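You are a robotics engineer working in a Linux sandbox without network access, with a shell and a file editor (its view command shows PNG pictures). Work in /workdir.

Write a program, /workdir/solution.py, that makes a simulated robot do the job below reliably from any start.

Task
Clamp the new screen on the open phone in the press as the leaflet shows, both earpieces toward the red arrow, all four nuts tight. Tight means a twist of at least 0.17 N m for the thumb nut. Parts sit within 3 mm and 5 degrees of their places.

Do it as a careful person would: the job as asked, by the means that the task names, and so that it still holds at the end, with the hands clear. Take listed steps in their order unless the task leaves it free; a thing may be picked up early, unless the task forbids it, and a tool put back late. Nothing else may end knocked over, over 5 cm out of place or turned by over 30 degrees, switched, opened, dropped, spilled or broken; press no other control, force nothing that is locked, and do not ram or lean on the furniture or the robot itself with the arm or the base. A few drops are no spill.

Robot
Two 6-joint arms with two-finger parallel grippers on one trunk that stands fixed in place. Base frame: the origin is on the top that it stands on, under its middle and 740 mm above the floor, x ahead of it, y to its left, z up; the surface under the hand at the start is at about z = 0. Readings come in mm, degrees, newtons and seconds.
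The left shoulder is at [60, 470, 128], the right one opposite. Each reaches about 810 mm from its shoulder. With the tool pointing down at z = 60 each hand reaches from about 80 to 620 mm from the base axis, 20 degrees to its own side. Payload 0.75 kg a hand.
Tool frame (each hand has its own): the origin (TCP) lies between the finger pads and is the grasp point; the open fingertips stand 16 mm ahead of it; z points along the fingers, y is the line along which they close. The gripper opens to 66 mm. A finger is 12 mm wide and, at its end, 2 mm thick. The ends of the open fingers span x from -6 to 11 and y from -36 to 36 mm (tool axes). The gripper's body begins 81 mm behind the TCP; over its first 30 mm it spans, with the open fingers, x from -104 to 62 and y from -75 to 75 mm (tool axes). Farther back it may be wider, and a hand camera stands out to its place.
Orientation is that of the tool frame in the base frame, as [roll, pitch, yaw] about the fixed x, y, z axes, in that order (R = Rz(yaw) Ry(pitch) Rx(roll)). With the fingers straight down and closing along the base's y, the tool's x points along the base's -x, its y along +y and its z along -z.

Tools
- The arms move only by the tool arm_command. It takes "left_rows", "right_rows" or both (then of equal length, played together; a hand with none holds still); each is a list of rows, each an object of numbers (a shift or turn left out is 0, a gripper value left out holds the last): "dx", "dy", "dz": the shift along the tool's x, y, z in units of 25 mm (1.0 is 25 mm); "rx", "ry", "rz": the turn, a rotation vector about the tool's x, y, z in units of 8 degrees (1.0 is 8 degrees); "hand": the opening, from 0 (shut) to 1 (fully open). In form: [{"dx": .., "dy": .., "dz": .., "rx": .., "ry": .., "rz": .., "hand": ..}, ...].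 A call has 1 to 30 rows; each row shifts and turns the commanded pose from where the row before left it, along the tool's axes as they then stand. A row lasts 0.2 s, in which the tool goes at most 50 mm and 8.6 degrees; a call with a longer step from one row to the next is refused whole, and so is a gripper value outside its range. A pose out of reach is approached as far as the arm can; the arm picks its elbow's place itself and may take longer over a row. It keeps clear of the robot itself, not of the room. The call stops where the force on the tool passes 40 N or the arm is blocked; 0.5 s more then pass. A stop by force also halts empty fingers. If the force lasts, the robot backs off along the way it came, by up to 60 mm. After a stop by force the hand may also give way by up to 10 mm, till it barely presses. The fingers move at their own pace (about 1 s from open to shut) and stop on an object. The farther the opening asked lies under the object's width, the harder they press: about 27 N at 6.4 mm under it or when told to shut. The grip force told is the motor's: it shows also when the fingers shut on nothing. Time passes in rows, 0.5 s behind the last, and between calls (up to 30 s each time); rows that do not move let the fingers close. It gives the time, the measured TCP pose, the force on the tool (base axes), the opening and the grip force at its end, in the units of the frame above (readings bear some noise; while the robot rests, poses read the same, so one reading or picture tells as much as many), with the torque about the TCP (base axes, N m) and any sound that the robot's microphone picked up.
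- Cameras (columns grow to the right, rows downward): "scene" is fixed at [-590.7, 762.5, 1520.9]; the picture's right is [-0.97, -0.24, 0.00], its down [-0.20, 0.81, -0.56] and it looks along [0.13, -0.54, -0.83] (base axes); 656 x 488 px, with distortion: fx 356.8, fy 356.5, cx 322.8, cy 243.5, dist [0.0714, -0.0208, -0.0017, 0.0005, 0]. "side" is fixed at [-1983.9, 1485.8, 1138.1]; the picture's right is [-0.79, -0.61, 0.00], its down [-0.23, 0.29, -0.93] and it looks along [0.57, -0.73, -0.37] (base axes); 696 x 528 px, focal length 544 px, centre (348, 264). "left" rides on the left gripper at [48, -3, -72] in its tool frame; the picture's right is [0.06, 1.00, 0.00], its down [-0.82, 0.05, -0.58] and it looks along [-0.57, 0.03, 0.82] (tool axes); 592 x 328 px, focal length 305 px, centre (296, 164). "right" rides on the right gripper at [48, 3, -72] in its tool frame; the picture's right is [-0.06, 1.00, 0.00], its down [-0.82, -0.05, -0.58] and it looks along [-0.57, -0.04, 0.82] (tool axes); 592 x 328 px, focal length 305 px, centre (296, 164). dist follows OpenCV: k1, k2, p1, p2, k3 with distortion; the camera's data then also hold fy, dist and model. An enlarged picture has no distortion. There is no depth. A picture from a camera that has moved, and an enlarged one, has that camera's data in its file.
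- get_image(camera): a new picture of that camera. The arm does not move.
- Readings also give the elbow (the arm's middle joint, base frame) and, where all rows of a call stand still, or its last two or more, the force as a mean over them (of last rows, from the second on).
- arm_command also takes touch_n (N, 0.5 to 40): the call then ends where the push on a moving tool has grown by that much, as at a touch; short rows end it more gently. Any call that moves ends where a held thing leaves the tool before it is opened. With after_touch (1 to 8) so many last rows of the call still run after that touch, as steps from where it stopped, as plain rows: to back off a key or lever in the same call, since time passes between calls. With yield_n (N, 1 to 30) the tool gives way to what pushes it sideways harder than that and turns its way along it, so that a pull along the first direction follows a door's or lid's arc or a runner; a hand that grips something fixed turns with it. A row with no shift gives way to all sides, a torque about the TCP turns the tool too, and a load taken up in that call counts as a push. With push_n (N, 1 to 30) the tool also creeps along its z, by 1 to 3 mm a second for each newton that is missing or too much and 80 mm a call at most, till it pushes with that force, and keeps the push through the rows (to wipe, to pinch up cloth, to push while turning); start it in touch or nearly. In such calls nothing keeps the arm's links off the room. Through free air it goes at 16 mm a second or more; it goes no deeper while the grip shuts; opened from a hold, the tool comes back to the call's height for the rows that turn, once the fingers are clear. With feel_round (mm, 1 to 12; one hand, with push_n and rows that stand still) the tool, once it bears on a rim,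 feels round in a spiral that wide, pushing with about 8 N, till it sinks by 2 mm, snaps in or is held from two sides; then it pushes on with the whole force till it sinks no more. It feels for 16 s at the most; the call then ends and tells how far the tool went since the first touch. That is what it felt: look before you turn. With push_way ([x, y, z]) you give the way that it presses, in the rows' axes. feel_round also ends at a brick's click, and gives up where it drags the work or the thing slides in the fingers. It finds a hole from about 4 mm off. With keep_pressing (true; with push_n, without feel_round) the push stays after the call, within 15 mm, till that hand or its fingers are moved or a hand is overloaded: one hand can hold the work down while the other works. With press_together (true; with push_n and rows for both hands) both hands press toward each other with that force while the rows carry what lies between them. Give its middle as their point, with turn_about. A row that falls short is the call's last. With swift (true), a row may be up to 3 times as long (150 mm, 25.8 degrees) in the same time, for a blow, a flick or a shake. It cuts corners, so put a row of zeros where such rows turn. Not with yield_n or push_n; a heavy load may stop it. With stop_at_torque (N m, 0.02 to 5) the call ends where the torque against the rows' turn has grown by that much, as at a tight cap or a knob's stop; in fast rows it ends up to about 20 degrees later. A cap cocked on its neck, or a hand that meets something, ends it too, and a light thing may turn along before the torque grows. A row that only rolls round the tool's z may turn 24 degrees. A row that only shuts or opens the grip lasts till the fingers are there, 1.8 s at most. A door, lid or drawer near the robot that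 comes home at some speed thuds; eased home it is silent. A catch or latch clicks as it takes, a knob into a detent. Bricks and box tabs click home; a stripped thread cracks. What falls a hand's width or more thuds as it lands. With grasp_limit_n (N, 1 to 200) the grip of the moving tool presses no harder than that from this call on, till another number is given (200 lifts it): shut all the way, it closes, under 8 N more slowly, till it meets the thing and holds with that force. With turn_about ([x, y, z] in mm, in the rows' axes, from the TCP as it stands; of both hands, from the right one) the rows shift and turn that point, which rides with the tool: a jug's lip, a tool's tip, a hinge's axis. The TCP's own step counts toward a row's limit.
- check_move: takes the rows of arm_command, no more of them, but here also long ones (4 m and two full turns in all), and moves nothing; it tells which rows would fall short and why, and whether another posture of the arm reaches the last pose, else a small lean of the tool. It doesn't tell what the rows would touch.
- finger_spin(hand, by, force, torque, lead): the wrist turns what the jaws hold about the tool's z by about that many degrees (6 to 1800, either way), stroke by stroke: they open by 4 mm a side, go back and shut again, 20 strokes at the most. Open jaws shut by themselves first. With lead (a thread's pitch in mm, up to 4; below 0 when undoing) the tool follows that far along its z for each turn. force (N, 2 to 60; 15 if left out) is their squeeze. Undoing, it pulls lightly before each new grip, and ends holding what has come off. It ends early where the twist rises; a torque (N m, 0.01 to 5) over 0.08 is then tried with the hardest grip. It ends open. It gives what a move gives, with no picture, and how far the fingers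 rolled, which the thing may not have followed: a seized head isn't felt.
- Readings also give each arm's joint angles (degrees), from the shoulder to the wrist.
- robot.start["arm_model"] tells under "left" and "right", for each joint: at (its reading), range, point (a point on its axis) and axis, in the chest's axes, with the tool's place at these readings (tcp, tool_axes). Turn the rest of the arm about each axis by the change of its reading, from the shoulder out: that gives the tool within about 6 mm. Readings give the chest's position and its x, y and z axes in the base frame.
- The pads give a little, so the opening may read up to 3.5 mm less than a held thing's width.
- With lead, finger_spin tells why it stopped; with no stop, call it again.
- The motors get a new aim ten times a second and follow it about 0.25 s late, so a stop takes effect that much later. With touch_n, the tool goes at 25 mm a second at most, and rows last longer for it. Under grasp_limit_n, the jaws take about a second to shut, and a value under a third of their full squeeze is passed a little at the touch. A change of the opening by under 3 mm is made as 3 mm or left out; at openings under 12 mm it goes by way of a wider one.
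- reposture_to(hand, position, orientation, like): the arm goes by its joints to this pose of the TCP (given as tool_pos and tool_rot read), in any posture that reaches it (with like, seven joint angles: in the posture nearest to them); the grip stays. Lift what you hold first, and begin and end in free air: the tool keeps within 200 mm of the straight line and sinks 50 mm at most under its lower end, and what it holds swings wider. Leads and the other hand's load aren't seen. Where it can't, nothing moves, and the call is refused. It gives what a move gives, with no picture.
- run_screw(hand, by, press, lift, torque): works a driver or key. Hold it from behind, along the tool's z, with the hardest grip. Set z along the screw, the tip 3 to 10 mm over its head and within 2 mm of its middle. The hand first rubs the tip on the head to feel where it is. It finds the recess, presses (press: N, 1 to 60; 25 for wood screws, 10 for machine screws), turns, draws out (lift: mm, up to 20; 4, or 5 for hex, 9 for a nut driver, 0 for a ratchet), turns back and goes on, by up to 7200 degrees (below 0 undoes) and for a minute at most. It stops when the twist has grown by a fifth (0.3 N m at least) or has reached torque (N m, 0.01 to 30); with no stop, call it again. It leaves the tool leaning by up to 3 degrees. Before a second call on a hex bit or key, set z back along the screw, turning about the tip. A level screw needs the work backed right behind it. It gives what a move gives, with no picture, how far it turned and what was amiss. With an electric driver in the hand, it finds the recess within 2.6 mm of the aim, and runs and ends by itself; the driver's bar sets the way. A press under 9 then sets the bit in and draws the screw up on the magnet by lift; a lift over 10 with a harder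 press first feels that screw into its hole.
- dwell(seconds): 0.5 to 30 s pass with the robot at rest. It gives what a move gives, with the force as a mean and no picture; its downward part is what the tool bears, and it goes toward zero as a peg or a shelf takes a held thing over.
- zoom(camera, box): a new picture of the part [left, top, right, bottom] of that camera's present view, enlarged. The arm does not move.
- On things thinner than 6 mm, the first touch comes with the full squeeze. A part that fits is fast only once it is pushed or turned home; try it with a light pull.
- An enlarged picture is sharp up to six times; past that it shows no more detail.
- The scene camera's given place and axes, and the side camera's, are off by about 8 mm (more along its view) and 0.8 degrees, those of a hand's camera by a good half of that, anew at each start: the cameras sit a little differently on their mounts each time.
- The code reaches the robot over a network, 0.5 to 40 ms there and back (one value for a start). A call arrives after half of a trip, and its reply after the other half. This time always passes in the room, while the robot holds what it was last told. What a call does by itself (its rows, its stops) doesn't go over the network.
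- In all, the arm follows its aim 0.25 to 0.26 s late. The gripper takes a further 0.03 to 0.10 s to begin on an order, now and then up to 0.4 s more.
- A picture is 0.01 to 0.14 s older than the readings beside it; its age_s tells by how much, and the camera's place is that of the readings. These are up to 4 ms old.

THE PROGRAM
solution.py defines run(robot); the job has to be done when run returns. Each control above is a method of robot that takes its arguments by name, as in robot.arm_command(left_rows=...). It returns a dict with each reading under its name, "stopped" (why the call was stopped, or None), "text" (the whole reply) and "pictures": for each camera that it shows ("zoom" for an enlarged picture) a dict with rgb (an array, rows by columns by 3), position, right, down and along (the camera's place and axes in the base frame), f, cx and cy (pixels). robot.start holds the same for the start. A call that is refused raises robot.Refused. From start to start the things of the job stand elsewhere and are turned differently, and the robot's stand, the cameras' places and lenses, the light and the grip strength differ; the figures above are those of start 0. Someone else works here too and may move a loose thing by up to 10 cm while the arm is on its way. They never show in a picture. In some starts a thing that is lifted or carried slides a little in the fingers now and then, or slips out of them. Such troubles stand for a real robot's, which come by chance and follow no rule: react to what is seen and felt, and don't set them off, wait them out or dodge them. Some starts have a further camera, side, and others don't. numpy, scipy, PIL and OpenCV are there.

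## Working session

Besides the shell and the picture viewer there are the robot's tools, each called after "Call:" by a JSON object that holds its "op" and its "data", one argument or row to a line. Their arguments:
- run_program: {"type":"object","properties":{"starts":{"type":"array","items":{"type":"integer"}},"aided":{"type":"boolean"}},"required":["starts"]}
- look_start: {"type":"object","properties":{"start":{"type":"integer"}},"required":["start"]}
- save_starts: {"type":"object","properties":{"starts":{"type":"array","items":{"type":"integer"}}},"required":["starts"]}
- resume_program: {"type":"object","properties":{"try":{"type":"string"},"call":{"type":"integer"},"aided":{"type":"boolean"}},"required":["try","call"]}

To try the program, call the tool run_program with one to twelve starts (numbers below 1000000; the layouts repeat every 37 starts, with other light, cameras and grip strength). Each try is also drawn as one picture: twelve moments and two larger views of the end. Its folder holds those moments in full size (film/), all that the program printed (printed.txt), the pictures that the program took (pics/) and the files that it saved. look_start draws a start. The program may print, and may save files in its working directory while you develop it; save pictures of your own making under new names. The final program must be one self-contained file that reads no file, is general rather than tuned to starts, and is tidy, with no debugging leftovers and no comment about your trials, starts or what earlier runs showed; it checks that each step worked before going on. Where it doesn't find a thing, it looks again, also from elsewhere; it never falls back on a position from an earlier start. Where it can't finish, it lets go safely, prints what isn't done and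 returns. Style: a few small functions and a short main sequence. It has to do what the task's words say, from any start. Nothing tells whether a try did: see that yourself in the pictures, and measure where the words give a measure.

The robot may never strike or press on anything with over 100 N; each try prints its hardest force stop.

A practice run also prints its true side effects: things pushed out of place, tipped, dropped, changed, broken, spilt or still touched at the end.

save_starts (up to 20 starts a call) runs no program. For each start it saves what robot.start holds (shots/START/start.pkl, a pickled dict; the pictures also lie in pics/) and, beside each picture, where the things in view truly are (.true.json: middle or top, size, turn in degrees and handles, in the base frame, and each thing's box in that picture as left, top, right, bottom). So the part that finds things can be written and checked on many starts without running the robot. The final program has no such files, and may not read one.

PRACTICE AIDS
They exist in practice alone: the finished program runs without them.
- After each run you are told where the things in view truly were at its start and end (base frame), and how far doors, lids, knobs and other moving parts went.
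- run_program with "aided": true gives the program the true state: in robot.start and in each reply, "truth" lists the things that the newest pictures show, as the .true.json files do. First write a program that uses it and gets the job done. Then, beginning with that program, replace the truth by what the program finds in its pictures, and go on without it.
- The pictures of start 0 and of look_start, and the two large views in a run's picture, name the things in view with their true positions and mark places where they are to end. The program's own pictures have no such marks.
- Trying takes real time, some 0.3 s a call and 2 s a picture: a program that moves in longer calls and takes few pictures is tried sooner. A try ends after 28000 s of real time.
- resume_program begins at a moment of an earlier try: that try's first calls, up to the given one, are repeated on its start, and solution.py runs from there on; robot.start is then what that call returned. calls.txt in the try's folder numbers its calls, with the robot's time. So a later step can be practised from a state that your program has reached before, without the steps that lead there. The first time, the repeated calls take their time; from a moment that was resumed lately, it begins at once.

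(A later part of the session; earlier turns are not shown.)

View /tmp/t0.png

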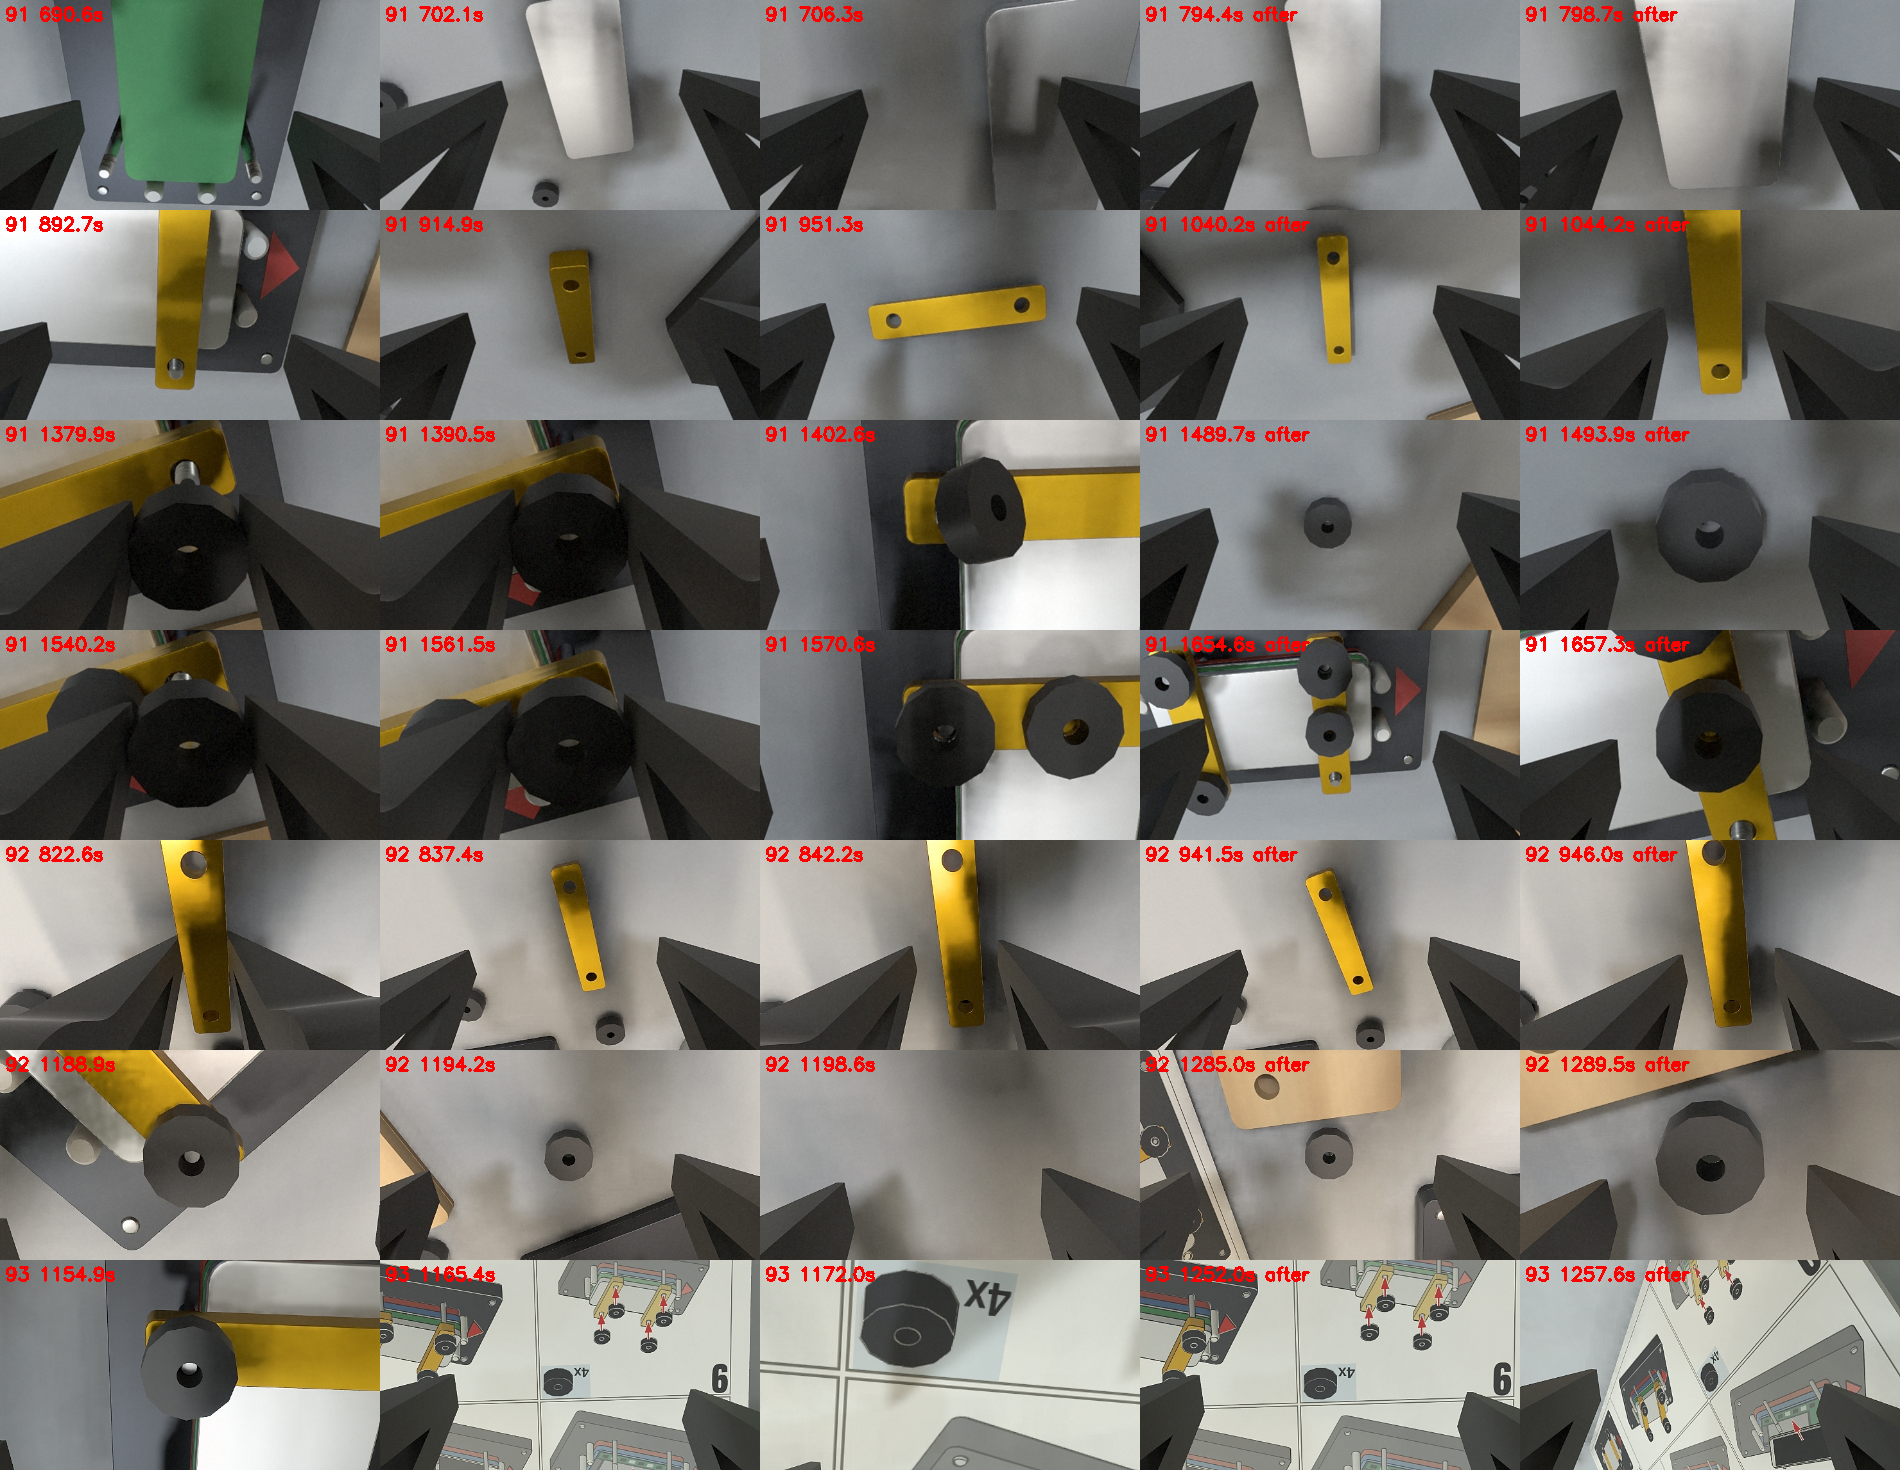

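View /tmp/t1.png

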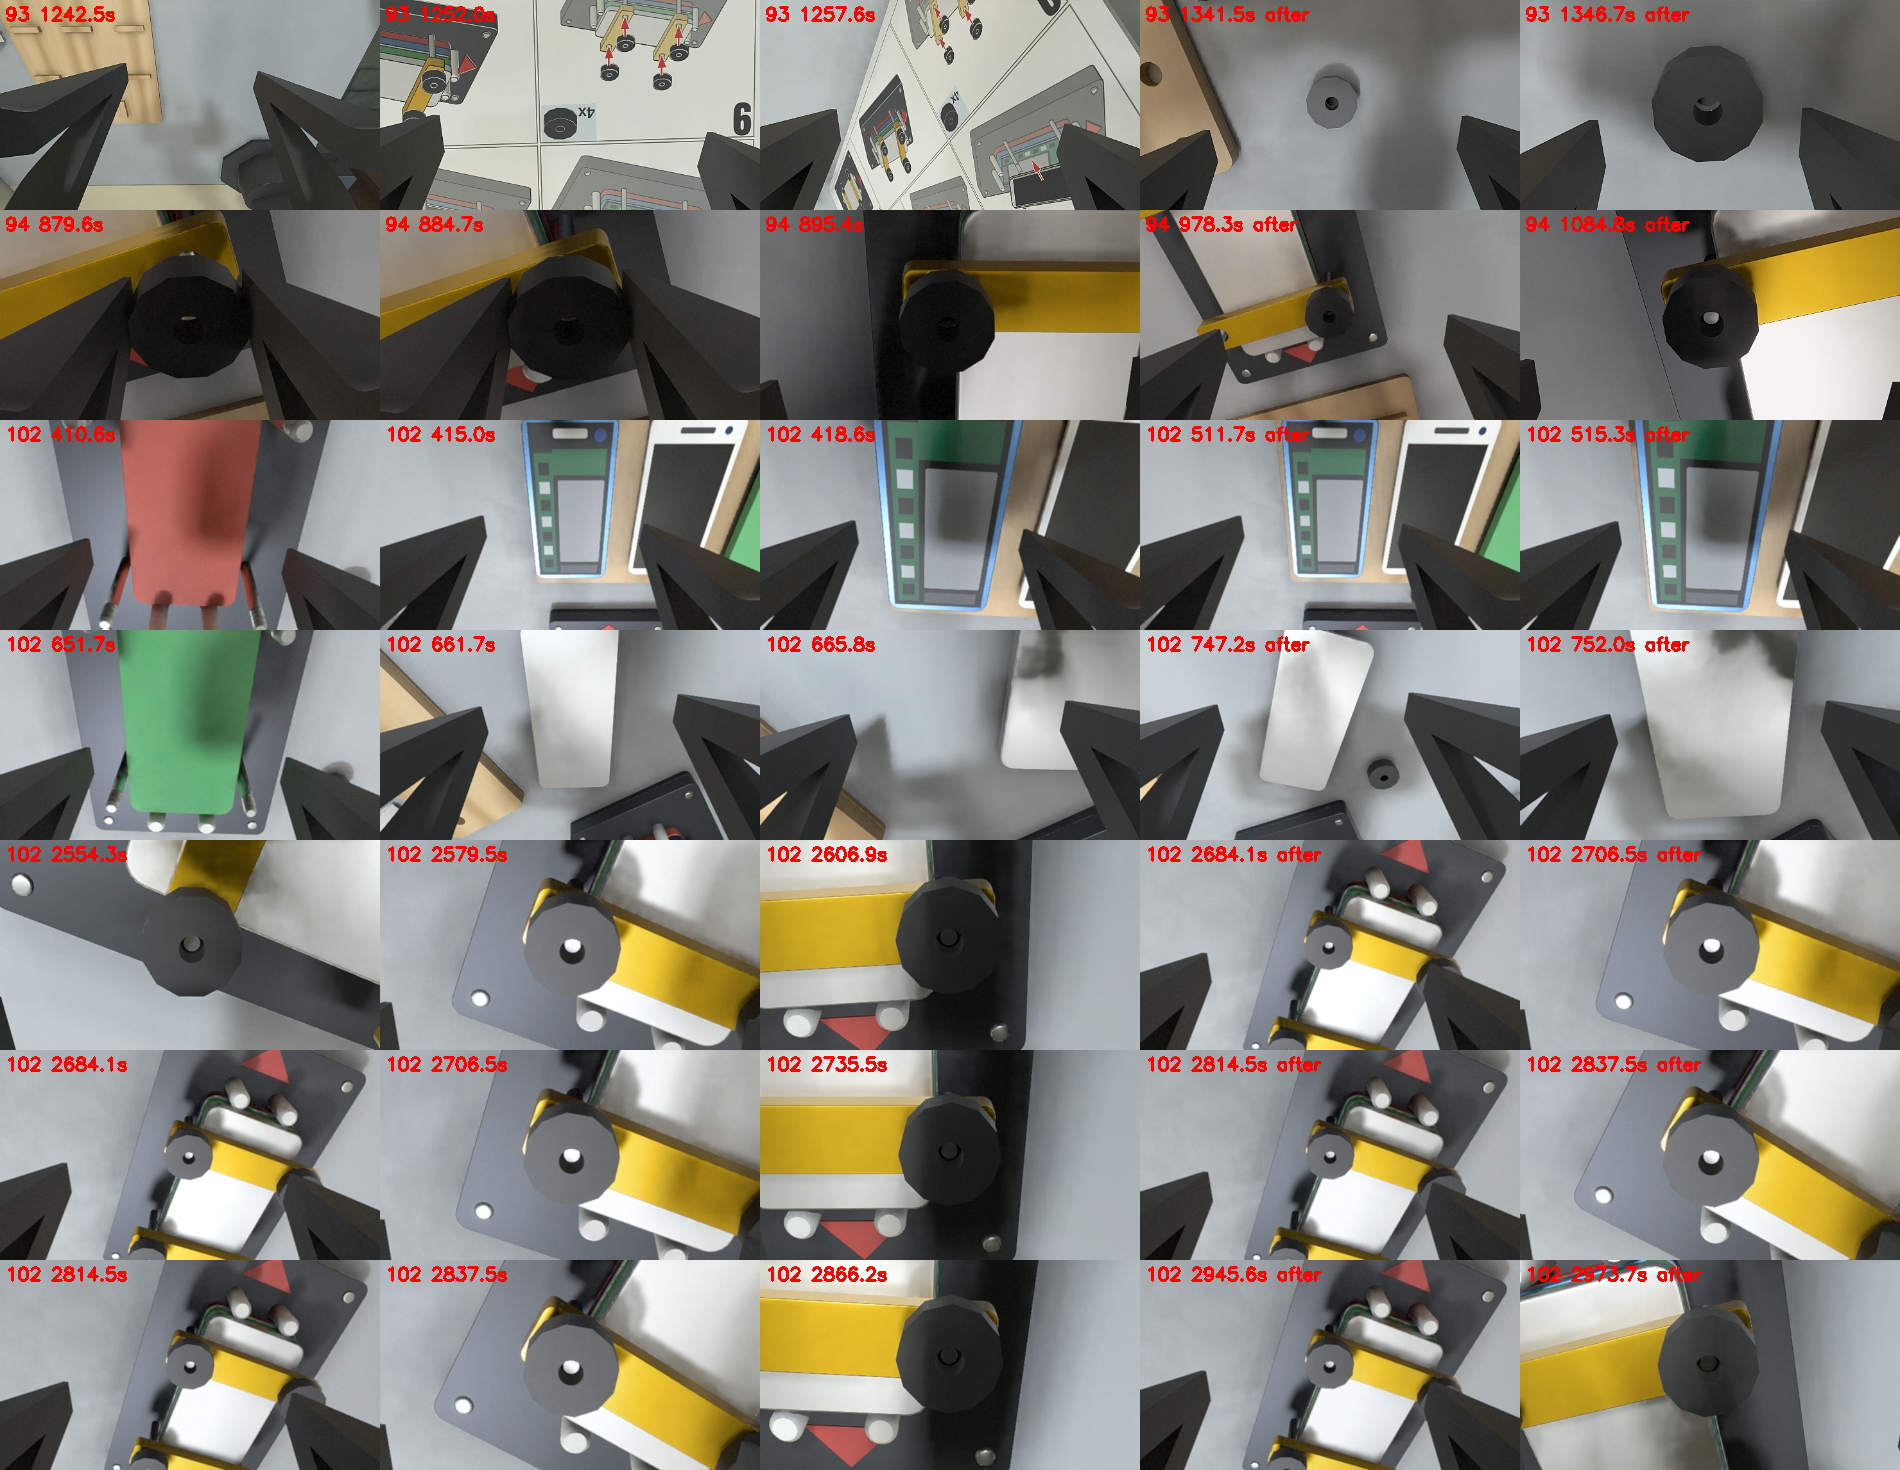

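View /tmp/t2.png

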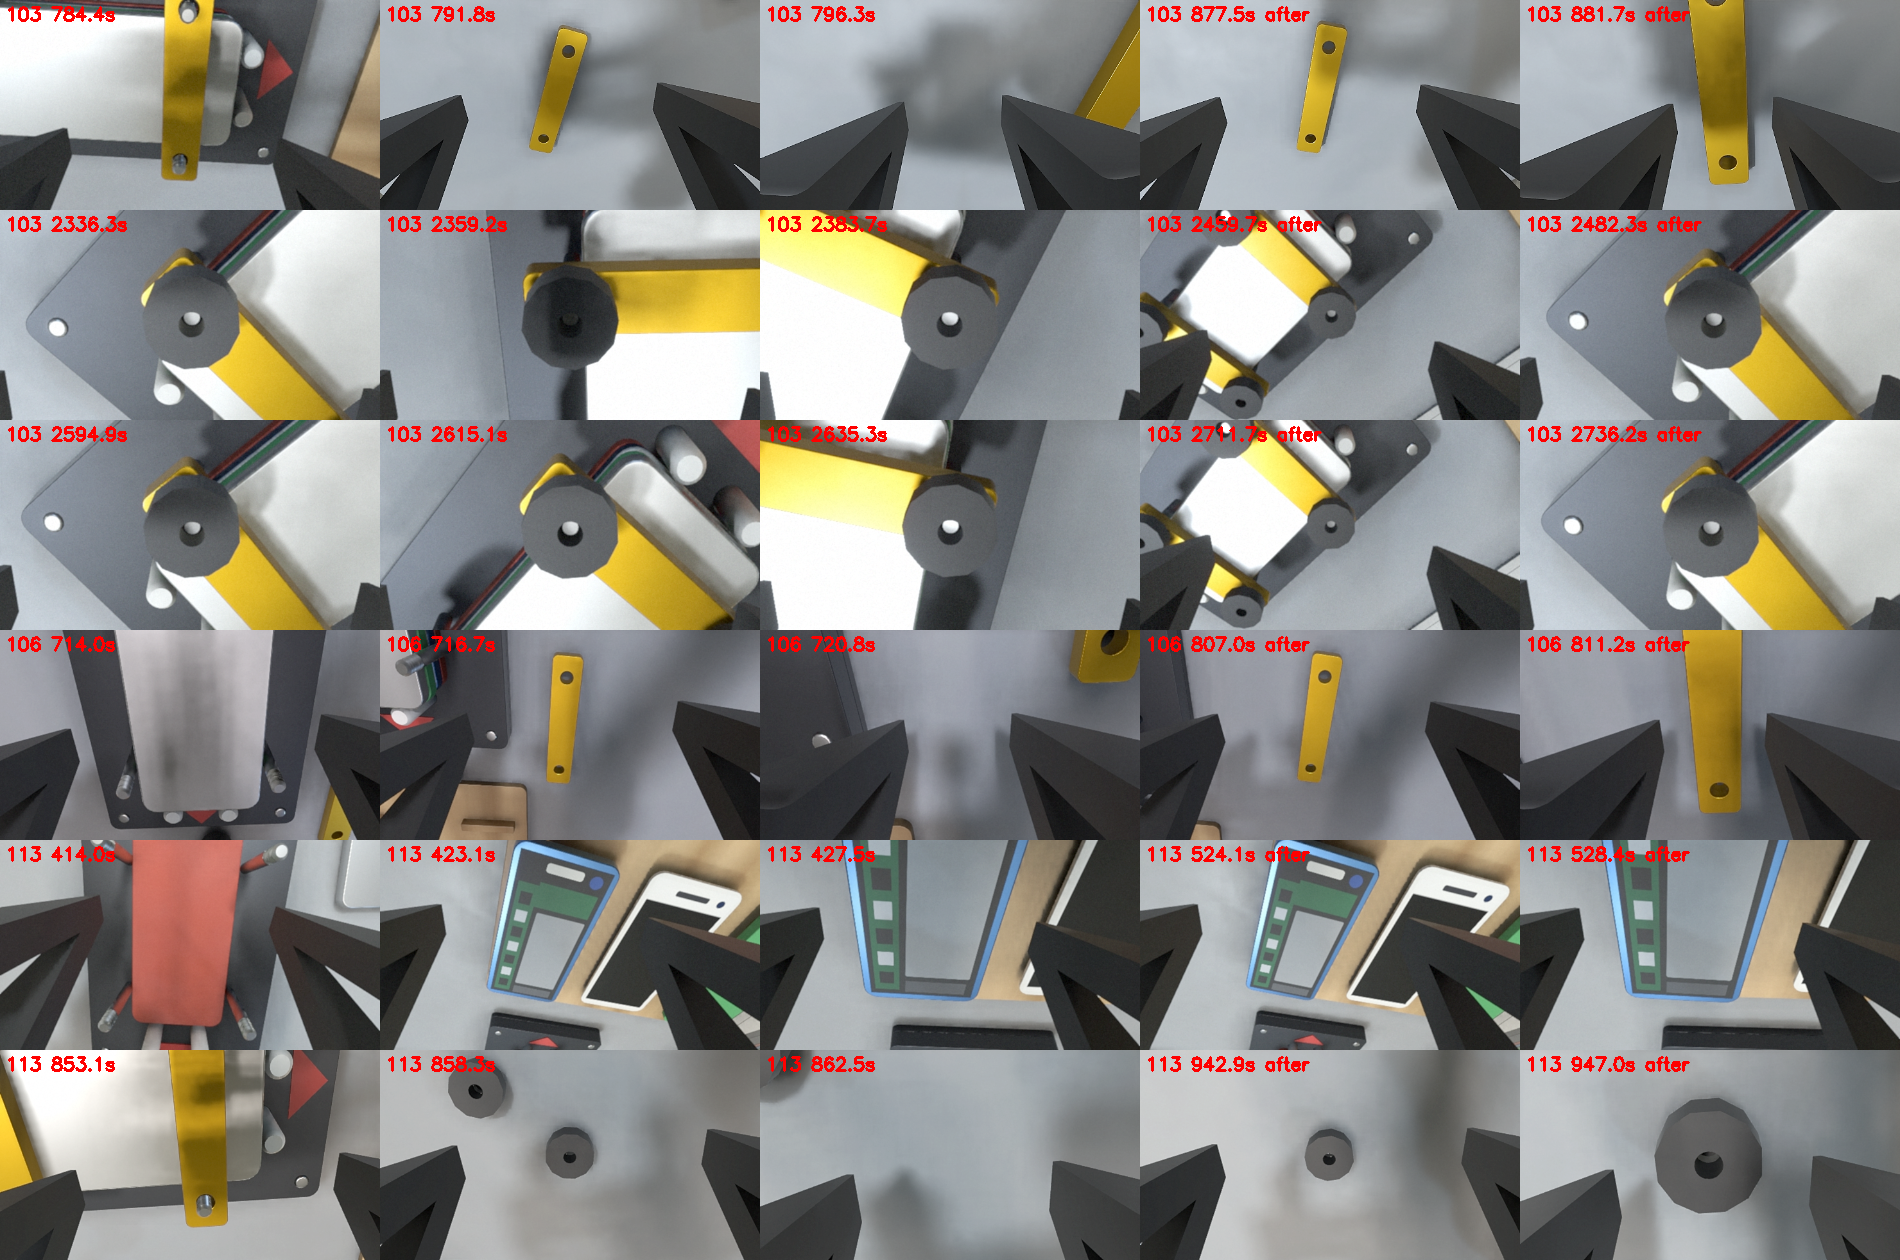

